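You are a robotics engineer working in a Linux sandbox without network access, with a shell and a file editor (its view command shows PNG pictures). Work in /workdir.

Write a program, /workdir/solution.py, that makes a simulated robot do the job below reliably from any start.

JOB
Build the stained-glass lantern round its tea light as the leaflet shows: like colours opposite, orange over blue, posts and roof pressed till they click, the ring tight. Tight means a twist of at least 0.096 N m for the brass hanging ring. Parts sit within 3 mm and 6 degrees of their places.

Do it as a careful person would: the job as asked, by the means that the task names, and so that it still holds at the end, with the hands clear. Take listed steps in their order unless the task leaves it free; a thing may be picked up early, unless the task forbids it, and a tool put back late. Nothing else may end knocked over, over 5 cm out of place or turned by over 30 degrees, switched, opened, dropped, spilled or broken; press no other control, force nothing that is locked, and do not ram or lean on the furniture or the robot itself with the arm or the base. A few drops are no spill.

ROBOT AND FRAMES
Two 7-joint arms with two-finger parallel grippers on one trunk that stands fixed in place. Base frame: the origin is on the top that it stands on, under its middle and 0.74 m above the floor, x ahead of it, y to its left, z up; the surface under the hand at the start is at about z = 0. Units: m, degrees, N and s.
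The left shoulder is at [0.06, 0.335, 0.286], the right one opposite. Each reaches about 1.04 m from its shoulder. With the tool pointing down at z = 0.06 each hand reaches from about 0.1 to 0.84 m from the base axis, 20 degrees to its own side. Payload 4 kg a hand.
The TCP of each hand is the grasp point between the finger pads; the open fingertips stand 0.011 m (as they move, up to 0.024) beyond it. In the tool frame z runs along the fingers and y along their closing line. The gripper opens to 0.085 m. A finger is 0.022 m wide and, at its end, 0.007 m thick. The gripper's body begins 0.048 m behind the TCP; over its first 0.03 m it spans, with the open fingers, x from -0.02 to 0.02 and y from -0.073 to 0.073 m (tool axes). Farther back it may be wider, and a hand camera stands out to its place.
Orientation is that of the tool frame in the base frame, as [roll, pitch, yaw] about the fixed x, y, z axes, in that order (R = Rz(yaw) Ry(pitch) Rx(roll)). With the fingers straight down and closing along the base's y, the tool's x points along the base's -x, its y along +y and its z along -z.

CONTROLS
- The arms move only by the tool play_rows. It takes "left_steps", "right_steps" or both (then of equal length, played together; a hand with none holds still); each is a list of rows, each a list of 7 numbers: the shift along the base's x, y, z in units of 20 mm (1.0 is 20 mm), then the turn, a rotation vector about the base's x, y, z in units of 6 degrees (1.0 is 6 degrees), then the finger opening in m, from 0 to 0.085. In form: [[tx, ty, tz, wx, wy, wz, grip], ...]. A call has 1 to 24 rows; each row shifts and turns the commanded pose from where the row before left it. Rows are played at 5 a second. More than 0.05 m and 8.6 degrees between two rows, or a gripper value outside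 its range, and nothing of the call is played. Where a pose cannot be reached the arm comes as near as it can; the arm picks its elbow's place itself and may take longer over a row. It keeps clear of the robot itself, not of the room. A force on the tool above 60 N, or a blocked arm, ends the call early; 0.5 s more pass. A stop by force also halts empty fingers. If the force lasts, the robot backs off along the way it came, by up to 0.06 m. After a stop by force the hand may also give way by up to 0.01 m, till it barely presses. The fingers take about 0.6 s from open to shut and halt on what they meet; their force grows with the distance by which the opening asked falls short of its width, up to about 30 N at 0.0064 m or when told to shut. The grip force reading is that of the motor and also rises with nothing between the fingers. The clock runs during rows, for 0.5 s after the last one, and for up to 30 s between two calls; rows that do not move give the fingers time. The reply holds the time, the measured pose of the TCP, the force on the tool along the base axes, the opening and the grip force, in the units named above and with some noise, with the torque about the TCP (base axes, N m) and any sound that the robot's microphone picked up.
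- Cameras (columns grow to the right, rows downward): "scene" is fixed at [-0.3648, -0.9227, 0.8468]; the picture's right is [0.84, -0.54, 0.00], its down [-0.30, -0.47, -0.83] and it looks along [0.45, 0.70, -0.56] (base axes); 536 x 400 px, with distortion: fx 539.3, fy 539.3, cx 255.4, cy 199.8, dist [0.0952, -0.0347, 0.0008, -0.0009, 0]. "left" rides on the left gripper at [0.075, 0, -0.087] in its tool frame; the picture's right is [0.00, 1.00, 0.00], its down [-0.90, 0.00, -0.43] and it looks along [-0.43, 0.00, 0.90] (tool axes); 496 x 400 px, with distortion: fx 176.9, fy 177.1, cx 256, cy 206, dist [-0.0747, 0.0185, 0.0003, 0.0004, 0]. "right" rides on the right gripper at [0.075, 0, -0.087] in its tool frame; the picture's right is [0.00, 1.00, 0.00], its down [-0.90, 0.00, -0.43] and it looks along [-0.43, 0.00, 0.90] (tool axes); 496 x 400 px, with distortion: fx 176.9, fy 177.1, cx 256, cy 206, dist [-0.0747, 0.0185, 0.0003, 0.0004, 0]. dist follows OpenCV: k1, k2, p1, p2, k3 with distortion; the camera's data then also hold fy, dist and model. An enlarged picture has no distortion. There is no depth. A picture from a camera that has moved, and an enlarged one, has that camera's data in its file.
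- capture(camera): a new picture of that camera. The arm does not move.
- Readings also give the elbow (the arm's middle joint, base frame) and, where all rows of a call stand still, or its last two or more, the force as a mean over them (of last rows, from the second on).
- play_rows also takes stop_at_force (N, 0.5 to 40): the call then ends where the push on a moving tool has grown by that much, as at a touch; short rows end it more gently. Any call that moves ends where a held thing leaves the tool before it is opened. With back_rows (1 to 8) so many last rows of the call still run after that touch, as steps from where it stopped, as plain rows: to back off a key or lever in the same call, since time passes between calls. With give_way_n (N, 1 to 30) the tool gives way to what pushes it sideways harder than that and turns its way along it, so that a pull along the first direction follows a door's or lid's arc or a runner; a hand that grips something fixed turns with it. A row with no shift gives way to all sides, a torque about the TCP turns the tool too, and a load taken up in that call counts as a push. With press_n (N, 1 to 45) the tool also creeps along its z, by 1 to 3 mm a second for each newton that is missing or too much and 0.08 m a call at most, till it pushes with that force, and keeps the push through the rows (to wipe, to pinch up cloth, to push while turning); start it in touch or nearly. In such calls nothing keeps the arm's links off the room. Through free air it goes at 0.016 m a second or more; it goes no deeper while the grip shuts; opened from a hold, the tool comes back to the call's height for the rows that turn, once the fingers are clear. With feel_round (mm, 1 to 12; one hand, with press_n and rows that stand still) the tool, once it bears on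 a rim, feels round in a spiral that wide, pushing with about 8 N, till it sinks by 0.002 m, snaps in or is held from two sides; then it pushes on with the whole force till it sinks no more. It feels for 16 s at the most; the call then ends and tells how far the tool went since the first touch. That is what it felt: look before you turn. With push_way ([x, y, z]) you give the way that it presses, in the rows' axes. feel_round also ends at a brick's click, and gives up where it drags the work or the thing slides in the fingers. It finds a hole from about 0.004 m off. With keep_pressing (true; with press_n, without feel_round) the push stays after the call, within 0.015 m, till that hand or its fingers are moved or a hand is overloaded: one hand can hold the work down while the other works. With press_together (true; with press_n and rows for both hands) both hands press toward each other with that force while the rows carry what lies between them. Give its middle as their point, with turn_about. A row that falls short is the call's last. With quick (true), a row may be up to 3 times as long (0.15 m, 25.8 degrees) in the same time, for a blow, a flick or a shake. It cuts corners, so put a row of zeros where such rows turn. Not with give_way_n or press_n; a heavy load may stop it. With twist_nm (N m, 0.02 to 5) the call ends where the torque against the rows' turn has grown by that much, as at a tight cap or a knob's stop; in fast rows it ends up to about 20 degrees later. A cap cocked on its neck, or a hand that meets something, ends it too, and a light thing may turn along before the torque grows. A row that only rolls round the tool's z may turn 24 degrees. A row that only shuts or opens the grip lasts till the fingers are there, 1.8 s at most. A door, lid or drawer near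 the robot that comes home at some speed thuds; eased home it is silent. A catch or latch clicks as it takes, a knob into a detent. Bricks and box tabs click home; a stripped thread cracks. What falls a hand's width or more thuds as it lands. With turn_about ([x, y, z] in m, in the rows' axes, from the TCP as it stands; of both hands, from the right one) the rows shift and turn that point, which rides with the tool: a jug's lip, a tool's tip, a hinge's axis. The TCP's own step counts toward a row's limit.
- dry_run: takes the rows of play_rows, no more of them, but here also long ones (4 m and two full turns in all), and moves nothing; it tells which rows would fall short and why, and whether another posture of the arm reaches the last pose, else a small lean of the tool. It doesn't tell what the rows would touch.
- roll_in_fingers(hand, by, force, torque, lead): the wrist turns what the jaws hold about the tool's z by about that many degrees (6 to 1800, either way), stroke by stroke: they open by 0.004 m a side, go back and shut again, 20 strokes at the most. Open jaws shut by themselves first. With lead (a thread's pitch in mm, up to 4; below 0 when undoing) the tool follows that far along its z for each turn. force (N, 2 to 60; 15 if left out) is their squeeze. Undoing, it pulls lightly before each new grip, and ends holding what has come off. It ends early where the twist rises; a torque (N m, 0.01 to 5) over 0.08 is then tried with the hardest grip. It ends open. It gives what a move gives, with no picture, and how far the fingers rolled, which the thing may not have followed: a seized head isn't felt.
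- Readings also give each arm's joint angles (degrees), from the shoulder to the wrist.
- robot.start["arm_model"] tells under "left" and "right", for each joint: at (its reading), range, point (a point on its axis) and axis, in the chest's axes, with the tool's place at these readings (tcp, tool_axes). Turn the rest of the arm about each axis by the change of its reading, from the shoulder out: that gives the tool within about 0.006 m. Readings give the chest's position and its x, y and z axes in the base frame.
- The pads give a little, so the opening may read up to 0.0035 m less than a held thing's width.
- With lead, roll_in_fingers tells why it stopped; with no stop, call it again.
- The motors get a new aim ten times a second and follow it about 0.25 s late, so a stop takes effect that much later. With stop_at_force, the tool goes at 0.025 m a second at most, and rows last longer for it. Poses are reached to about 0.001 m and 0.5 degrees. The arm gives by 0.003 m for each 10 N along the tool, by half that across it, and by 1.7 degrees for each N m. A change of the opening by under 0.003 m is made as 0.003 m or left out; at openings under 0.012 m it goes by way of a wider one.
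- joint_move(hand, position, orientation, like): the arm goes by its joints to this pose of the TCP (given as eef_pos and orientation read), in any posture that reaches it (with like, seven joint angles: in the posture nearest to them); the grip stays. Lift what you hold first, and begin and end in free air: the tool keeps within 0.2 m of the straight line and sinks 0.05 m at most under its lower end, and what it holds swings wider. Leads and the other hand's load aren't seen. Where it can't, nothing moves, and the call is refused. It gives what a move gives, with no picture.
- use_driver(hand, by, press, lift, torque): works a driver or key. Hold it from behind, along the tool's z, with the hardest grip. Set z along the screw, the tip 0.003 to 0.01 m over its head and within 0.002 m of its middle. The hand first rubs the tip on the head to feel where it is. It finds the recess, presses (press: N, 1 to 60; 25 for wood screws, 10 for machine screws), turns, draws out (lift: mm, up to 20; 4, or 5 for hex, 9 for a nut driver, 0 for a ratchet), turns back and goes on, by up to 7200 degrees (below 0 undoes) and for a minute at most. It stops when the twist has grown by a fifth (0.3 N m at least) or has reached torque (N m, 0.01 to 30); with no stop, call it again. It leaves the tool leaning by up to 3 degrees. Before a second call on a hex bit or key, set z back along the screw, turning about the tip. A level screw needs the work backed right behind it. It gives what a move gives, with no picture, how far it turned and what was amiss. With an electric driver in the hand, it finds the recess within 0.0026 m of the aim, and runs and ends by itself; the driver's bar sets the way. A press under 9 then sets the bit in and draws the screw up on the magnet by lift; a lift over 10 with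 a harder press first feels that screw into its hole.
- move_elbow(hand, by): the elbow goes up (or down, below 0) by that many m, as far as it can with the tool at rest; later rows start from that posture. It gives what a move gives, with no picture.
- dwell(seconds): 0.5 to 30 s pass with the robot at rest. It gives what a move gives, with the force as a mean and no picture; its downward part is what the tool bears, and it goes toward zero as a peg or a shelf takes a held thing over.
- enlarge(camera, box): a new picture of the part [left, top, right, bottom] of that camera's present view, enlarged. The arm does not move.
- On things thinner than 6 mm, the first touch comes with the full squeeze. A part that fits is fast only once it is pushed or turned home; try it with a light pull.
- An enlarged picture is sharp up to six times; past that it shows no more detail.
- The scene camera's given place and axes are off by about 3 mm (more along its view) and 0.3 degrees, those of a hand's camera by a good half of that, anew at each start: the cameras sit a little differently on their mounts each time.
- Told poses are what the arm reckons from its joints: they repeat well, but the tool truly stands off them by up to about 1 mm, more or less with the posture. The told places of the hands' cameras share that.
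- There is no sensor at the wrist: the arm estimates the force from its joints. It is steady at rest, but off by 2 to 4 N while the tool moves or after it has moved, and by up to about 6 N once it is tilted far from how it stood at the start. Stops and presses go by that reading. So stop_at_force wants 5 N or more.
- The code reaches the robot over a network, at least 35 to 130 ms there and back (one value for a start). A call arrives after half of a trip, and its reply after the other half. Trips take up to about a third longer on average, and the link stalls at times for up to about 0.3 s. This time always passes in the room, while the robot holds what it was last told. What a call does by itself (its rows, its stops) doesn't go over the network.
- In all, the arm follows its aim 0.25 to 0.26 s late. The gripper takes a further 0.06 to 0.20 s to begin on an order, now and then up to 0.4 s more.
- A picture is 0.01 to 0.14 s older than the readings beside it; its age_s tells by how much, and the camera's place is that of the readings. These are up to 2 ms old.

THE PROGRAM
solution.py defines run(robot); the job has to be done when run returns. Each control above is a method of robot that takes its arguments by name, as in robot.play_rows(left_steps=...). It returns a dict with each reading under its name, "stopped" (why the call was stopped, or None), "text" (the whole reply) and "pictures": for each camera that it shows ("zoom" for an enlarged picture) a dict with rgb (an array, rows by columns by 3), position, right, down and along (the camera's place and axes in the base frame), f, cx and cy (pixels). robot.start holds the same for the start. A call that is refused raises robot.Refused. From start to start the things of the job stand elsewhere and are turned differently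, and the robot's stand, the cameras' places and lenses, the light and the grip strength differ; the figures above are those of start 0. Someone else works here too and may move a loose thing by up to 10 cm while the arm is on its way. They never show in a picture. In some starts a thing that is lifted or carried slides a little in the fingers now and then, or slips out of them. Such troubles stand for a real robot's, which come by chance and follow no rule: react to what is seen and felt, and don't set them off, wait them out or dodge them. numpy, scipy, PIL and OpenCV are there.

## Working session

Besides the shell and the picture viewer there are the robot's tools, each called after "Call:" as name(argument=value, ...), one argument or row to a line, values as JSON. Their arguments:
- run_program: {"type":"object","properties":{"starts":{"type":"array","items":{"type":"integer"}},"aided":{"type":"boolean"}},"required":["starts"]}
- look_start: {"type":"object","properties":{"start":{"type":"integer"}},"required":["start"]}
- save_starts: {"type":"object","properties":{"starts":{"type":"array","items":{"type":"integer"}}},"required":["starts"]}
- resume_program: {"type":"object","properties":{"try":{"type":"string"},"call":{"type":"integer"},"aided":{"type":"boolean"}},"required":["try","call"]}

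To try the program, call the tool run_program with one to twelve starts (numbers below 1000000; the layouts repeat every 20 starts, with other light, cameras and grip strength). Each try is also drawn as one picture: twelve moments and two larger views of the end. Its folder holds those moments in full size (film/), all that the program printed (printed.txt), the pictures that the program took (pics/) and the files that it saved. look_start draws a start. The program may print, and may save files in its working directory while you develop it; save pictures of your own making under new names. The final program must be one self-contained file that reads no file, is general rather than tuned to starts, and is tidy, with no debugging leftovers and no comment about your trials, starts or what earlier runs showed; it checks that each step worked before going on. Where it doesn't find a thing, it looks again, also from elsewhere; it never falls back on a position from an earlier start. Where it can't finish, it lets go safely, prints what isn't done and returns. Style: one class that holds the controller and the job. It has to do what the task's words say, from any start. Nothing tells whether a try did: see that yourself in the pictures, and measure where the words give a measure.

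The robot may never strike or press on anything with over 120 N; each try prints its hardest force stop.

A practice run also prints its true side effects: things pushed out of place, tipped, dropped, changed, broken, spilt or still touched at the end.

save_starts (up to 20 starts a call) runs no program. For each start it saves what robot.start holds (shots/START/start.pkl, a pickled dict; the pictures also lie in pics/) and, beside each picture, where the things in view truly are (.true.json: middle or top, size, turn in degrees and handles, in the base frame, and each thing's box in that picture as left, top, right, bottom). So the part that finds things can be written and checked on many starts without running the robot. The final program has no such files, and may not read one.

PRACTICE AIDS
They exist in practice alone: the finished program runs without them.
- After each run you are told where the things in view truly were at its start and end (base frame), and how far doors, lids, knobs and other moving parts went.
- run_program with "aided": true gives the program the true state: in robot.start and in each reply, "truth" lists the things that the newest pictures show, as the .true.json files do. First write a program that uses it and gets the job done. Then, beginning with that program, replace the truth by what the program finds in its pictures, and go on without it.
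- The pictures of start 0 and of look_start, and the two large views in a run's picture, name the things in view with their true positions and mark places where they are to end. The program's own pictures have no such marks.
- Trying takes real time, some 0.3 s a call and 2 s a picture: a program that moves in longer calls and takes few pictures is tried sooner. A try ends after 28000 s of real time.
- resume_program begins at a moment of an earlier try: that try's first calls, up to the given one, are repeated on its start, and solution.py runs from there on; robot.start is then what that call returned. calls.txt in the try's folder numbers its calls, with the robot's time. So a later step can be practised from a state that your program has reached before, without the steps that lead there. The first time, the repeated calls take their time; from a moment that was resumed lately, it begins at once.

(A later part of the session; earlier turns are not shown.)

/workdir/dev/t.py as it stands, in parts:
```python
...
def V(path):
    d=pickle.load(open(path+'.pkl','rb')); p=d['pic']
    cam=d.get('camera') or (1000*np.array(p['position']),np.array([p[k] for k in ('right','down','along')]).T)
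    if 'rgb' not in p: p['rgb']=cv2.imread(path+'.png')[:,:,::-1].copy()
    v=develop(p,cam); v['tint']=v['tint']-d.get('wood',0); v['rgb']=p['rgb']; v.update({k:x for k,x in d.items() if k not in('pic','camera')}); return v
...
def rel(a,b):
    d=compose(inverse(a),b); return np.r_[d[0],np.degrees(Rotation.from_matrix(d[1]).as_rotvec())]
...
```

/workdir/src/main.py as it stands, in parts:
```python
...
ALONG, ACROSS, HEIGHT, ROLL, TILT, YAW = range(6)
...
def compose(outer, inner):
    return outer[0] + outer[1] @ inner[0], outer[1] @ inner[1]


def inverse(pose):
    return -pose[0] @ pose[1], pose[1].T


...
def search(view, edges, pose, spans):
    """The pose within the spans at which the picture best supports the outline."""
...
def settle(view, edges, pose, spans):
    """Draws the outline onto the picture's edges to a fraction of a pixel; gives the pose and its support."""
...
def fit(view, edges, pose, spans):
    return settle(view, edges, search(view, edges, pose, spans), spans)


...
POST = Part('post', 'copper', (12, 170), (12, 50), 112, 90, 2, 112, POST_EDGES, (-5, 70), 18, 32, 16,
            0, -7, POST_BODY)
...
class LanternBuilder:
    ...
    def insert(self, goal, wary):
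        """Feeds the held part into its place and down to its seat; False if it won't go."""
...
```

```bash
cd /workdir; cat > dev/l.sh <<'E'
#!/bin/bash
# l.sh run from to
awk -v a=$2 -v b=$3 '/^    #/{n=substr($1,2)+0} n>=a && n<=b' runs/$1/log.txt | sed -E 's/ t[0-9.]+ / /; s/ J \[.*//; s/ Tz [-0-9.]+//; s/ +/ /g; s/(place|fetch|retrieve|mount_part)\///g; s/\[ /[/g; s/ \]/]/g' | cut -c1-${W:-150}
E
chmod +x dev/l.sh; dev/l.sh 025_start2 160 199 | grep -v line_up; echo; dev/l.sh 025_start2 465 530 | grep -v line_up
```

```text
 #160 pick/close_on r n1 tcp [226.7 -413.3 109.4] F[-1.4, -0.2, 1.7] op 31.9
 #161 pick/close_on/set_grip r n1 tcp [226.8 -413.1 109.3] F[-1.3, 0.0, 1.4] op 16.0
 M p039_02_check_hold q=0.37 at [225.77 -412.81 16.8] yaw 4.5 change [1.2 0.21 -0. 0. 0. 0.]
 #163 pick/take_up r n6 tcp [226.8 -413.3 136.8] foot [225.77 -413.01 44.3] rot [0.1 0. 4.47] F[-1.9, -0.4, -0.4] op 16.0
 R fetch -> None #163 t 252.3
 #164 sight/travel r n19 tcp [317.8 -92.7 165.7] foot [316.47 -92.49 73.2] rot [-0. 0.2 0.2] F[-2.5, -1.2, 0.1] op 16.0
 M p040_02_sight q=0.69 at [230.05 -49.9 28.8] yaw 0.1 change [-0.5 0.01 0. 0. 0. 0.]
 #166 insert r n2 tcp [273.1 -92.4 166.7] foot [272.09 -92.34 74.2] rot [-0.1 0. 0.23] F[-2.7, 0.2, 1.1] op 16.0
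 M p041_02_check_slide q=0.35 at [272.1 -92.38 74.2] yaw 0.2 change [0. -0.04 0. 0. 0. 0.]
 M p041_02_check_slide q=0.36 at [272.1 -92.38 74.36] yaw 0.2 change [0. -0.04 5.16 0. 0. 0.]
 M p041_02_check_slide q=0.28 at [272.09 -92.33 60.2] yaw 0.2 change [0. 0.02 1. 0. 0. 0.]
 M p041_02_check_slide q=0.25 at [272.09 -92.34 49.99] yaw 0.2 change [0. 0. 0.79 0. 0. 0.]
 M p041_02_check_slide q=0.21 at [272.1 -93.3 36.21] yaw 0.2 change [0. -0.95 -3. 0. 0. 0.]
 #176 insert/sink r n5 tcp [273.3 -93.1 118.1] foot [272.3 -93.08 25.6] rot [-0.1 0. 0.23] F[-2.9, 1.4, 0.9] op 16.0
 S sink left -0.2
 #177 insert/sink r n2 tcp [273.5 -92.5 113.6] foot [272.5 -92.48 21.1] rot [-0.1 0. 0.13] F[-0.5, 0.8, 3.7] op 16.0
 S sink left 1.3
 #178 secure/press r n1 tcp [273.7 -92.4 113.6] foot [272.53 -92.54 21.1] rot [-0.19 0.1 0.16] F[-0.8, 0.4, 6.7] op 16.0
 #179 secure/press r n1 tcp [273.9 -92.3 113.5] foot [272.57 -92.59 21.] rot [-0.29 0.2 0.19] F[-1.1, -0.2, 12.4] op 16.0
 #180 secure/press r n1 tcp [274. -92.2 113.5] foot [272.51 -92.49 21.01] rot [-0.29 0.3 0.19] F[-1.4, -0.5, 15.0] op 16.0
 #181 secure/press r n1 tcp [273.9 -92.3 113.5] foot [272.57 -92.44 21.] rot [-0.19 0.2 0.26] F[-1.3, 0.0, 17.2] op 16.0
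 #182 secure/press r n1 tcp [273.9 -92. 113.5] foot [272.57 -92.45 21.] rot [-0.38 0.2 0.22] F[-0.8, -2.0, 23.1] op 16.0
 #183 secure/press r n1 tcp [274. -92.1 113.5] foot [272.67 -92.39 21.] rot [-0.29 0.2 0.29] F[-1.9, -2.1, 25.9] op 16.0
 #184 secure/press r n1 tcp [274.2 -92.2 113.4] foot [272.71 -92.49 20.91] rot [-0.29 0.3 0.29] F[-2.2, -2.1, 28.5] op 16.0
 #185 secure/press r n1 tcp [275. -91.8 112.9] foot [273.67 -92.09 20.4] rot [-0.29 0.2 0.29] F[-1.1, -3.0, 28.3] op 16.0
 #186 secure/press r n1 tcp [275.3 -91.5 111.9] foot [274.3 -91.64 19.4] rot [-0.19 0. 0.16] F[-0.8, -2.3, 30.3] op 16.0
 #187 secure/press r n1 tcp [275.5 -91. 108.1] foot [274.66 -90.98 15.6] rot [-0.1 -0.1 0.13] F[-1.1, -2.2, 25.9] op 16.0
 #188 secure/press r n1 tcp [275.5 -91.1 108.1] foot [274.5 -91.08 15.6] rot [-0.1 0. 0.13] F[-1.7, -2.3, 27.7] op 16.0
 #189 secure/press r n1 tcp [275.6 -91. 108.1] foot [274.6 -91.14 15.6] rot [-0.19 0. 0.16] F[-1.9, -2.9, 30.6] op 16.0
 #190 secure/press r n1 tcp [275.9 -90.9 107.9] foot [274.9 -91.04 15.4] rot [-0.19 0. 0.16] F[-1.6, -3.1, 32.8] op 16.0
 #191 secure/press/ease_off r n1 tcp [273.2 -92.4 108.] foot [272.2 -92.54 15.5] rot [-0.19 0. 0.16] F[-1.6, 0.9, 1.1] op 16.0
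 !! #191 step 2 secure -> False
 #192 sink r n12 tcp [272.9 -92.7 166.7] foot [271.9 -92.68 74.2] rot [-0.1 0. 0.13] F[-2.0, -0.9, -0.5] op 16.0
 S sink left 0.4
 M p042_02_check_slide q=0.22 at [271.9 -93.08 74.2] yaw 0.1 change [-0. -0.4 -0. 0. 0. 0.]
 M p042_02_check_slide q=0.24 at [271.9 -93.06 71.84] yaw 0.1 change [0. -0.38 2.64 0. 0. 0.]
 M p042_02_check_slide q=0.24 at [271.9 -92.7 63.51] yaw 0.1 change [-0. -0.03 4.31 0. 0. 0.]
 M p042_02_check_slide q=0.23 at [271.9 -92.75 51.44] yaw 0.1 change [-0. -0.07 2.24 0. 0. 0.]
 M p042_02_check_slide q=0.19 at [271.9 -93.27 41.67] yaw 0.1 change [-0. -0.59 2.47 0. 0. 0.]
 M p043_02_check_hold q=0.25 at [270.62 -92.97 74.2] yaw 0.1 change [-1.27 -0.28 0. 0. 0. 0.]
 #195 sight/travel r n11 tcp [317.1 -93.3 181.6] foot [316.1 -93.28 89.1] rot [-0.1 0. 0.13] F[-2.0, 0.1, 0.8] op 16.0
 M p044_02_sight q=0.70 at [230.14 -49.35 28.8] yaw 0.1 change [0.09 0.55 0. 0. 0. 0.]
 #197 insert r n2 tcp [273.4 -91.4 166.3] foot [272.56 -91.38 73.8] rot [-0.09 -0.1 0.23] F[-1.6, -1.0, 0.3] op 16.0
 M p045_02_check_slide q=0.21 at [272.56 -91.74 73.8] yaw 0.2 change [0. -0.36 0. 0. 0. 0.]
 M p045_02_check_slide q=0.24 at [272.55 -91.79 71.45] yaw 0.2 change [0. -0.41 2.66 0. 0. 0.]
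 M p045_02_check_slide q=0.23 at [272.55 -91.35 63.22] yaw 0.2 change [0. 0.03 4.42 0. 0. 0.]
 M p045_02_check_slide q=0.23 at [272.55 -91.92 51.16] yaw 0.2 change [0. -0.54 2.36 0. 0. 0.]
 M p045_02_check_slide q=0.18 at [272.56 -92. 38.14] yaw 0.2 change [-0. -0.62 -0.66 0. 0. 0.]
 !! #198 step 2 insert -> False
 #199 sink r n1 tcp [273.8 -91.3 166.3] foot [272.8 -91.28 73.8] rot [-0.1 0. 0.13] F[-1.6, -0.7, 0.3] op 16.0
 S sink left -0.0
 M p046_02_check_slide q=0.23 at [272.8 -91.65 73.8] yaw 0.1 change [-0. -0.36 -0. 0. 0. 0.]
 M p046_02_check_slide q=0.25 at [272.8 -91.67 71.44] yaw 0.1 change [-0. -0.4 2.64 0. 0. 0.]
 M p046_02_check_slide q=0.23 at [272.8 -91.33 63.16] yaw 0.1 change [0. -0.06 4.36 0. 0. 0.]
 M p046_02_check_slide q=0.21 at [272.8 -91.79 51.08] yaw 0.1 change [0. -0.51 2.28 0. 0. 0.]
 M p046_02_check_slide q=0.21 at [272.8 -91.92 38.67] yaw 0.1 change [-0. -0.64 -0.13 0. 0. 0.]
 M p047_02_check_hold q=0.28 at [271.52 -91.57 73.8] yaw 0.1 change [-1.28 -0.28 0. 0. 0. 0.]

 #470 insert/sink r n5 tcp [193.7 -92.1 125.1] foot [189.34 -92.03 32.54] rot [-0. 0.03 0.] F[-2.1, -2.9, 18.5] op 16.0
 S sink left 6.7
 #471 insert r n2 tcp [192.9 -91.8 166.8] foot [188.37 -91.88 74.25] rot [-0.09 0.13 -0.07] F[-2.2, -3.7, -0.8] op 16.0
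 M p107_04_check_slide q=0.46 at [188.37 -91.87 74.25] yaw -0.1 change [-0. 0.01 0. 0. 0. 0.]
 M p107_04_check_slide q=0.45 at [188.39 -91.8 73.9] yaw -0.1 change [0. 0.07 4.65 0. 0. 0.]
 M p107_04_check_slide q=0.29 at [188.37 -91.89 58.62] yaw -0.1 change [0. -0.02 -0.63 0. 0. 0.]
 M p107_04_check_slide q=0.24 at [188.37 -91.95 46.7] yaw -0.1 change [-0. -0.07 -2.55 0. 0. 0.]
 M p107_04_check_slide q=0.20 at [188.38 -91.98 43.57] yaw -0.1 change [0. -0.11 4.32 0. 0. 0.]
 #479 insert/sink r n5 tcp [192.8 -92. 118.5] foot [187.95 -92.22 25.97] rot [-0.19 0.33 -0.04] F[-4.7, -1.0, 0.0] op 16.0
 S sink left 0.2
 #480 insert/sink r n2 tcp [192.7 -92.2 118.5] foot [188.01 -92.27 25.96] rot [-0.09 0.23 0.03] F[-4.6, -0.8, 0.3] op 16.0
 S sink left 6.2
 #481 insert r n1 tcp [193.1 -92.7 120.] foot [188.09 -92.62 27.47] rot [-0. 0.43 0.] F[-4.2, 0.4, -0.5] op 16.0
 #482 insert/sink r n3 tcp [193.6 -92.5 118.5] foot [188.59 -92.27 25.98] rot [0.09 0.43 0.07] F[-4.3, -1.7, 1.7] op 16.0
 S sink left 6.2
 #483 insert r n1 tcp [192.3 -92.2 120.3] foot [188.42 -91.97 27.72] rot [0.1 -0.27 0.07] F[-3.3, -3.2, -1.1] op 16.0
 #484 insert/sink r n3 tcp [192.4 -92.3 118.4] foot [188.52 -92.07 25.82] rot [0.1 -0.27 0.07] F[-2.9, -2.9, 1.7] op 16.0
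 S sink left 6.0
 #485 insert r n1 tcp [192.7 -92. 120.3] foot [188.66 -91.92 27.73] rot [-0. -0.17 -0.] F[-3.3, -4.1, -0.1] op 16.0
 #486 insert/sink r n3 tcp [192.7 -91.9 118.4] foot [188.66 -91.67 25.83] rot [0.1 -0.17 0.07] F[-3.2, -3.2, 0.2] op 16.0
 S sink left 6.0
 #487 insert r n1 tcp [192.7 -92.9 120.3] foot [188.66 -92.36 27.73] rot [0.29 -0.17 0.01] F[-3.2, -1.9, -0.8] op 16.0
 #488 insert/sink r n3 tcp [192.9 -92.9 118.4] foot [188.54 -92.2 25.84] rot [0.38 0.03 -0.02] F[-4.2, -0.2, 1.3] op 16.0
 S sink left 6.0
 !! #488 step 4 insert -> False
 #489 sink r n10 tcp [193. -93.3 166.4] foot [188.64 -92.76 73.84] rot [0.28 0.03 0.01] F[-1.7, 0.3, -1.5] op 16.0
 S sink left 0.0
 M p108_04_check_slide q=0.43 at [188.64 -92.77 73.84] yaw 0.0 change [0. -0.02 0. 0. 0. 0.]
 M p108_04_check_slide q=0.44 at [188.64 -92.7 74.54] yaw 0.0 change [0. 0.09 5.7 0. 0. 0.]
 M p108_04_check_slide q=0.35 at [188.64 -92.66 62.96] yaw 0.0 change [-0. 0.12 4.11 0. 0. 0.]
 M p108_04_check_slide q=0.30 at [188.64 -92.72 51.9] yaw 0.0 change [0. 0.05 3.06 0. 0. 0.]
 M p108_04_check_slide q=0.28 at [188.63 -92.65 34.75] yaw 0.0 change [0. 0.09 -4.1 0. 0. 0.]
 M p109_04_check_hold q=0.49 at [189.48 -92.79 73.84] yaw 0.0 change [0.84 -0.02 0. 0. 0. 0.]
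 #492 sight/travel r n10 tcp [232.7 -94. 181.4] foot [229.34 -93.49 88.84] rot [0.29 -0.07 0.01] F[-1.3, -1.9, 0.9] op 16.0
 M p110_04_sight q=0.73 at [230.37 -50.52 28.8] yaw 0.1 change [-0.1 -0.23 0. 0. 0. 0.]
 #494 insert r n2 tcp [191.8 -93. 166.1] foot [188.6 -92.8 73.53] rot [0.1 -0.17 0.07] F[-2.1, -1.5, 0.1] op 16.0
 M p111_04_check_slide q=0.47 at [188.6 -92.8 73.53] yaw 0.1 change [-0. -0. -0. 0. 0. 0.]
 M p111_04_check_slide q=0.49 at [188.59 -92.84 72.54] yaw 0.1 change [0. -0.04 4.01 0. 0. 0.]
 M p111_04_check_slide q=0.37 at [188.59 -92.8 60.92] yaw 0.1 change [0. 0.01 2.39 0. 0. 0.]
 M p111_04_check_slide q=0.32 at [188.6 -92.8 47.49] yaw 0.1 change [0. 0. -1.04 0. 0. 0.]
 M p111_04_check_slide q=0.28 at [188.61 -92.81 35.07] yaw 0.1 change [-0. -0.01 -3.46 0. 0. 0.]
 #500 insert/sink r n5 tcp [191.9 -92.4 119.] foot [188.38 -92.66 26.44] rot [-0.19 0.03 0.06] F[-0.2, 0.7, 0.2] op 16.0
 S sink left 0.6
 #501 insert/sink r n2 tcp [191.9 -92.3 118.4] foot [188.38 -92.72 25.84] rot [-0.29 0.03 0.09] F[-0.1, -0.9, 2.1] op 16.0
 S sink left 6.0
 #502 insert r n1 tcp [192.5 -92.4 119.9] foot [188.81 -92.66 27.35] rot [-0.19 0.13 0.06] F[0.7, 0.0, -0.6] op 16.0
 #503 insert/sink r n3 tcp [192.1 -91.9 118.4] foot [188.58 -92.32 25.84] rot [-0.29 0.03 0.09] F[-1.9, -1.9, 1.7] op 16.0
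 S sink left 6.0
 #504 insert r n1 tcp [191.2 -92.2 120.4] foot [188.16 -92.46 27.82] rot [-0.19 -0.27 0.06] F[0.0, -1.2, 0.1] op 16.0
 #505 insert/sink r n3 tcp [191.4 -92.2 118.4] foot [188.04 -92.62 25.84] rot [-0.29 -0.07 0.09] F[-1.1, -1.8, 2.3] op 16.0
 S sink left 6.0
 #506 insert r n1 tcp [191.6 -92. 120.2] foot [188.08 -92.42 27.64] rot [-0.29 0.03 0.09] F[-2.1, -1.3, 0.6] op 16.0
 #507 insert/sink r n3 tcp [191.3 -91.9 118.5] foot [187.78 -92.32 25.94] rot [-0.29 0.03 0.09] F[-2.2, -1.4, 2.2] op 16.0
 S sink left 6.1
 #508 insert r n1 tcp [191.9 -92.8 120.6] foot [188.38 -92.76 28.04] rot [-0. 0.03 0.1] F[-2.4, 1.0, 0.3] op 16.0
 #509 insert/sink r n3 tcp [190.9 -92.4 117.3] foot [187.54 -92.51 24.74] rot [-0.09 -0.07 0.13] F[-4.2, 0.9, -2.6] op 16.0
 !! #509 step 4 insert/sink heard=snap clicks=4 stopped=stopped in row 3 (right hand): the force on the tool changed by as much as was asked; the comm
 S sink left 4.9
 #510 secure/press r n1 tcp [190.9 -92.4 117.2] foot [187.54 -92.51 24.64] rot [-0.09 -0.07 0.13] F[-4.7, 0.4, 0.4] op 16.0
 #511 secure/press r n1 tcp [190.8 -92.4 117.] foot [187.44 -92.52 24.44] rot [-0.09 -0.07 0.23] F[-4.7, 0.0, 3.4] op 16.0
 #512 secure/press r n1 tcp [190.8 -92.4 117.] foot [187.44 -92.52 24.44] rot [-0.09 -0.07 0.23] F[-5.0, -1.2, 10.3] op 16.0
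 #513 secure/press r n1 tcp [190.8 -92.3 117.] foot [187.44 -92.42 24.44] rot [-0.09 -0.07 0.23] F[-5.3, -1.4, 12.8] op 16.0
 #514 secure/press r n1 tcp [190.8 -92.3 117.] foot [187.44 -92.42 24.44] rot [-0.09 -0.07 0.23] F[-5.4, -1.9, 15.6] op 16.0
 #515 secure/press r n1 tcp [190.9 -92.3 117.] foot [187.38 -92.43 24.44] rot [-0.1 0.03 0.33] F[-5.7, -2.5, 19.6] op 16.0
 #516 secure/press r n1 tcp [190.9 -92.3 117.] foot [187.38 -92.43 24.44] rot [-0.1 0.03 0.33] F[-6.1, -3.4, 25.5] op 16.0
 #517 secure/press r n1 tcp [190.9 -92.3 116.9] foot [187.38 -92.43 24.34] rot [-0.1 0.03 0.33] F[-5.3, -2.3, 27.8] op 16.0
 #518 secure/press r n1 tcp [191. -92.4 116.8] foot [187.31 -92.38 24.25] rot [-0. 0.13 0.4] F[-5.5, -2.7, 30.7] op 16.0
 #519 secure/press r n1 tcp [191.4 -92.3 115.4] foot [187.55 -92.27 22.85] rot [-0. 0.23 0.3] F[-6.3, -1.9, 30.6] op 16.0
 #520 secure/press r n1 tcp [192. -92.3 110.7] foot [188.31 -92.27 18.15] rot [-0. 0.13 0.3] F[-4.5, -1.4, 21.7] op 16.0
 #521 secure/press r n1 tcp [192. -92.3 110.6] foot [188.31 -92.27 18.05] rot [-0. 0.13 0.3] F[-4.1, -3.0, 26.4] op 16.0
 #522 secure/press r n1 tcp [192. -92.2 110.6] foot [188.31 -92.17 18.05] rot [-0. 0.13 0.3] F[-4.4, -3.3, 29.6] op 16.0
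 #523 secure/press r n1 tcp [192. -92.2 110.6] foot [188.32 -92.33 18.05] rot [-0.1 0.13 0.33] F[-4.5, -3.6, 32.7] op 16.0
 #524 secure/press/ease_off r n1 tcp [191.9 -92.8 112.1] foot [188.38 -92.77 19.54] rot [-0. 0.03 0.3] F[-1.7, -0.5, 1.6] op 16.0
 !! #524 step 4 secure/press/ease_off heard=pop clicks=3 stopped=None
 !! #524 step 4 secure -> False
 #525 sink r n12 tcp [191.3 -93.3 166.8] foot [187.78 -93.43 74.24] rot [-0.1 0.03 0.33] F[-2.1, -1.4, -0.8] op 16.0
 S sink left 0.4
 M p112_04_check_slide q=0.38 at [187.78 -93.43 74.24] yaw 0.3 change [0. -0. 0. 0. 0. 0.]
 M p112_04_check_slide q=0.66 at [187.78 -93.48 76.63] yaw 0.3 change [-0. -0.07 7.39 0. 0. 0.]
 M p112_04_check_slide q=0.34 at [187.78 -93.44 62.15] yaw 0.3 change [0. -0.02 2.91 0. 0. 0.]
 M p112_04_check_slide q=0.30 at [187.78 -93.45 52.71] yaw 0.3 change [-0. -0.03 3.47 0. 0. 0.]
 M p112_04_check_slide q=0.28 at [187.78 -93.51 35.73] yaw 0.3 change [-0. -0.07 -3.51 0. 0. 0.]
 M p113_04_check_hold q=0.64 at [188.93 -93.43 74.24] yaw 0.3 change [1.16 -0.01 -0. 0. 0. 0.]
 #528 sight/travel r n10 tcp [233.3 -93.6 196.6] foot [230.77 -93.73 104.05] rot [-0.1 0.13 0.33] F[-1.0, 0.2, -0.6] op 16.0
 M p114_04_sight q=0.70 at [230.43 -50.19 28.8] yaw 0.1 change [0.05 0.32 0. 0. 0. 0.]
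 #530 insert r n2 tcp [190.5 -91.9 166.3] foot [188.13 -92.03 73.74] rot [-0.1 0.03 0.33] F[-0.9, -2.0, 0.1] op 16.0
 M p115_04_check_slide q=0.64 at [188.13 -92.06 73.74] yaw 0.3 change [0. -0.03 0. 0. 0. 0.]
 M p115_04_check_slide q=0.64 at [188.14 -92.06 73.77] yaw 0.3 change [-0. -0.04 5.03 0. 0. 0.]
 M p115_04_check_slide q=0.34 at [188.14 -92.05 64.24] yaw 0.3 change [0. -0.03 5.5 0. 0. 0.]
 M p115_04_check_slide q=0.32 at [188.14 -92.07 49.3] yaw 0.3 change [0. -0.04 0.56 0. 0. 0.]
 M p115_04_check_slide q=0.26 at [188.13 -92.08 35.] yaw 0.3 change [0. -0.04 -3.74 0. 0. 0.]
```

```bash
cd /workdir; dev/l.sh 025_start9 232 241; dev/l.sh 025_start9 394 400;  dev/l.sh 025_start7 297 302
```

```text
 #232 find_fallen/travel/park l n0 tcp [340. 390.1 309.8] F[-1.3, -0.4, 0.3] op 85.2
 #233 find_fallen/travel l n13 tcp [400.2 40.8 180.] F[-2.0, 0.1, 1.2] op 85.2
 R match050 q 1.61 at [331.65 119.76 21.91] tilt 91 yaw 0 | truth grooved lantern post [0.333, 0.12, 0.023] yaw -180.0 tilt 90
 #235 grab l n15 tcp [331.7 148.4 174.7] F[-1.7, -0.8, 1.1] op 28.7
 #236 grab l n24 tcp [331.6 149.9 57.2] F[-0.8, 0.0, 1.5] op 28.7
 #237 grab l n9 tcp [331.8 150.6 39.1] F[0.4, 1.7, 0.2] op 28.7
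 #238 grab/set_grip l n1 tcp [331.8 150.5 39.6] F[-0.3, 1.8, 0.0] op 16.0
 #239 grab l n7 tcp [331.6 149.4 65.] F[-0.3, 0.6, -2.3] op 15.6
 #240 grab/set_grip l n1 tcp [331.5 149.3 64.9] F[-0.7, 0.7, -2.1] op 0.0
 #241 grab l n10 tcp [332.1 147.9 239.] F[0.4, 0.2, -2.0] op 0.0
 !! #241 step 4 grab -> False
 R grab -> False: cost -0.7 left at [331.67 150.56 22.44] z [0. 0.02 -1.] y [-1. 0. -0.] x [-0. -1. -0.02] w 16 proper True
 !! #241 step 4 retrieve -> False
 R retrieve -> False #241 t 407.8
 #394 grab r n17 tcp [320.5 147. 174.8] F[0.1, 1.2, 0.2] op 28.7
 #395 grab r n24 tcp [320.9 146.9 56.9] F[0.4, 1.3, 1.9] op 28.7
 #396 grab r n9 tcp [320.6 147.5 39.6] F[1.1, 0.7, 0.6] op 28.7
 #397 grab/set_grip r n1 tcp [320.5 147.4 39.5] F[1.0, 0.6, 0.7] op 16.0
 #398 grab r n7 tcp [321.2 147.1 64.8] F[-0.4, 1.0, -2.5] op 16.0
 #399 grab/set_grip r n1 tcp [321. 147.1 64.4] F[-0.4, 1.0, -2.3] op 16.0
 #400 grab r n10 tcp [321.2 147.3 129.9] F[0.5, 1.0, -1.9] op 0.0
 !! #400 step 4 grab heard=None clicks=3 stopped=stopped in row 4 (right hand): the held thing left the tool; the commanded pose is now the measured o
 !! #400 step 4 grab -> False
 R grab -> False: cost -0.4 right at [320.19 147.67 23.03] z [0. 0. -1.] y [1. -0. 0.] x [0. 1. 0.] w 16 proper True
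 !! #400 step 4 retrieve -> False
 R retrieve -> False #400 t 747.0
 #297 grab r n5 tcp [172.5 -424. 51.9] F[-0.8, 2.2, -1.3] op 28.3
 #298 grab r n9 tcp [163.7 -424.8 36.7] F[-1.4, 2.6, -0.3] op 28.3
 #299 grab/set_grip r n1 tcp [163.7 -424.8 36.6] F[-1.9, 2.7, 0.0] op 16.1
 #300 grab r n7 tcp [175.9 -424.4 58.6] F[-0.5, 0.3, -2.3] op 16.1
 #301 grab/set_grip r n1 tcp [175.6 -424.4 58.4] F[-0.5, 0.2, -2.2] op 16.1
 #302 grab r n11 tcp [233.2 -424.4 159.2] F[-1.0, 2.3, -0.8] op 0.0
 !! #302 step 3 grab heard=None clicks=2 stopped=stopped in row 7 (right hand): the held thing left the tool; the commanded pose is now the measured o
 !! #302 step 3 grab -> False
 R grab -> False: cost 2.3 right at [156.4 -425.05 20.57] z [-0.5 -0. -0.87] y [0. -1. 0.] x [0.87 0. -0.5] w 16 proper False
 !! #302 step 3 retrieve -> False
 R retrieve -> False #302 t 507.4
```

```bash
cd /workdir; cat > /tmp/o.py <<'E'
import sys,re; sys.path.insert(0,'/workdir/dev')
from t import *
for run in sorted(glob.glob('/workdir/runs/025_start*'))+['/workdir/runs/024_start18']:
    L=open(run+'/log.txt').read().split('\n'); out=[]
    for i,l in enumerate(L):
        m=re.search(r'M (p\d+_0[1-4]_check_hold)',l)
        if not m: continue
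        ho=any('hand_over' in x for x in L[i-2:i+2] if x.startswith('    #'))
        if not any('take_up' in x for x in L[i:i+2]): continue
        nxt=next((j for j in range(i,len(L)) if 'heard=snap' in L[j] or 'DROP' in L[j] or 'slide ' in L[j] and '!!' in L[j]),None)
        if nxt is None or 'snap' not in L[nxt]: continue
        z=float(re.search(r'foot \[\s*\S+\s+\S+\s+([-0-9.]+)',L[nxt-1]).group(1))
        v=V(run+'/'+m.group(1)); load=compose(v['tool'],inverse(v['hold']))
        p0,q0=fit(v,POST.edges,load,{ALONG:4,ACROSS:1.5})
        p,q=fit(v,POST.edges,load,{ALONG:4,ACROSS:1.5,HEIGHT:6}); p2,q2=settle(v,POST.edges,p,{ALONG:4,ACROSS:1.5,HEIGHT:6,TILT:4})
        r=rel(p0,p); r2=rel(p0,p2)
        print(run[-11:],m.group(1)[:7],'HO' if ho else '  ',f'snap err {v["lantern"][0][2]-7-z:5.1f} q0 {q0:.2f} | free along {r[0]:5.2f} h {r[2]:5.2f} q {q:.2f} | tilt along {r2[0]:5.2f} h {r2[2]:5.2f} t {r2[4]:5.2f} q {q2:.2f}')
E
python3 /tmp/o.py | sort -k3,3 -s | awk '{if($3=="HO"||n++%2==0)print}'
```

```text
/025_start0 p022_01    snap err   0.9 q0 0.60 | free along  0.39 h -1.07 q 0.64 | tilt along  0.37 h -1.79 t  0.19 q 0.66
/025_start1 p030_02    snap err   1.4 q0 0.59 | free along  0.22 h -0.48 q 0.58 | tilt along -0.33 h -0.35 t  0.26 q 0.59
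025_start10 p027_01    snap err   0.7 q0 0.54 | free along  1.25 h -2.70 q 0.57 | tilt along  0.51 h -2.50 t  0.33 q 0.59
025_start11 p024_01    snap err  -0.1 q0 0.58 | free along  0.57 h -1.24 q 0.62 | tilt along  0.31 h -1.26 t  0.14 q 0.63
/025_start3 p027_01    snap err   0.7 q0 0.60 | free along  0.54 h -1.06 q 0.60 | tilt along -0.47 h -1.20 t  0.55 q 0.62
/025_start3 p039_03    snap err   0.9 q0 0.60 | free along  0.31 h -0.77 q 0.61 | tilt along -0.54 h -1.00 t  0.49 q 0.64
/025_start4 p035_02    snap err   0.9 q0 0.63 | free along  1.23 h -2.74 q 0.61 | tilt along  0.29 h -2.88 t  0.52 q 0.64
/025_start5 p028_02    snap err   0.8 q0 0.64 | free along  0.41 h -1.01 q 0.66 | tilt along  0.38 h -1.07 t  0.03 q 0.65
/025_start6 p027_01    snap err   0.8 q0 0.65 | free along  1.16 h -2.53 q 0.66 | tilt along  0.37 h -2.55 t  0.40 q 0.69
/025_start6 p039_03    snap err   1.0 q0 0.62 | free along  1.14 h -2.46 q 0.62 | tilt along  0.36 h -2.67 t  0.45 q 0.64
/025_start8 p023_01    snap err   0.7 q0 0.62 | free along  0.42 h -0.96 q 0.68 | tilt along  0.42 h -1.87 t  0.20 q 0.69
/025_start9 p019_01    snap err   1.6 q0 0.57 | free along  0.70 h -1.49 q 0.58 | tilt along  0.07 h -1.61 t  0.36 q 0.61
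/025_start9 p034_03    snap err   1.2 q0 0.58 | free along  1.20 h -2.53 q 0.58 | tilt along  0.26 h -2.74 t  0.53 q 0.62
024_start18 p030_02    snap err   0.8 q0 0.62 | free along  0.28 h -0.67 q 0.60 | tilt along  0.15 h -0.91 t  0.13 q 0.60
/025_start0 p048_03 HO snap err  -0.9 q0 0.56 | free along  2.11 h -4.27 q 0.67 | tilt along  1.46 h -4.68 t  0.43 q 0.68
/025_start0 p080_04 HO snap err   1.4 q0 0.53 | free along  0.37 h -0.84 q 0.53 | tilt along -0.52 h -1.21 t  0.53 q 0.57
/025_start2 p060_02 HO snap err   0.3 q0 0.62 | free along  1.47 h -3.16 q 0.69 | tilt along  0.70 h -3.06 t  0.37 q 0.71
/025_start2 p087_03 HO snap err   1.2 q0 0.61 | free along  1.05 h -2.29 q 0.66 | tilt along -0.55 h -2.20 t  0.81 q 0.66
/025_start2 p103_04 HO snap err  -2.9 q0 0.39 | free along  1.95 h -4.40 q 0.65 | tilt along  2.04 h -5.14 t  0.13 q 0.65
/025_start3 p058_04 HO snap err  -0.1 q0 0.54 | free along  1.35 h -3.01 q 0.64 | tilt along  1.01 h -3.01 t  0.19 q 0.63
/025_start4 p059_03 HO snap err   0.2 q0 0.54 | free along  1.44 h -3.03 q 0.64 | tilt along  0.35 h -3.31 t  0.63 q 0.62
/025_start4 p075_04 HO snap err  -0.2 q0 0.60 | free along  0.81 h -1.67 q 0.67 | tilt along  0.22 h -2.07 t  0.40 q 0.70
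/025_start5 p059_04 HO snap err  -1.0 q0 0.50 | free along  1.49 h -3.08 q 0.62 | tilt along  1.45 h -3.60 t  0.14 q 0.64
/025_start7 p046_02 HO snap err  -2.3 q0 0.38 | free along  2.01 h -4.34 q 0.68 | tilt along  2.04 h -5.34 t  0.21 q 0.69
/025_start7 p098_03 HO snap err   2.4 q0 0.71 | free along -0.19 h  0.42 q 0.71 | tilt along -0.16 h -0.11 t  0.11 q 0.72
/025_start7 p127_04 HO snap err   1.2 q0 0.57 | free along  0.87 h -1.91 q 0.64 | tilt along -0.13 h -1.76 t  0.47 q 0.63
/025_start9 p082_04 HO snap err   0.1 q0 0.56 | free along  1.58 h -3.49 q 0.61 | tilt along  0.80 h -3.50 t  0.40 q 0.65
024_start18 p051_03 HO snap err   0.3 q0 0.63 | free along  0.17 h -0.36 q 0.65 | tilt along -0.22 h -0.95 t  0.34 q 0.66
```

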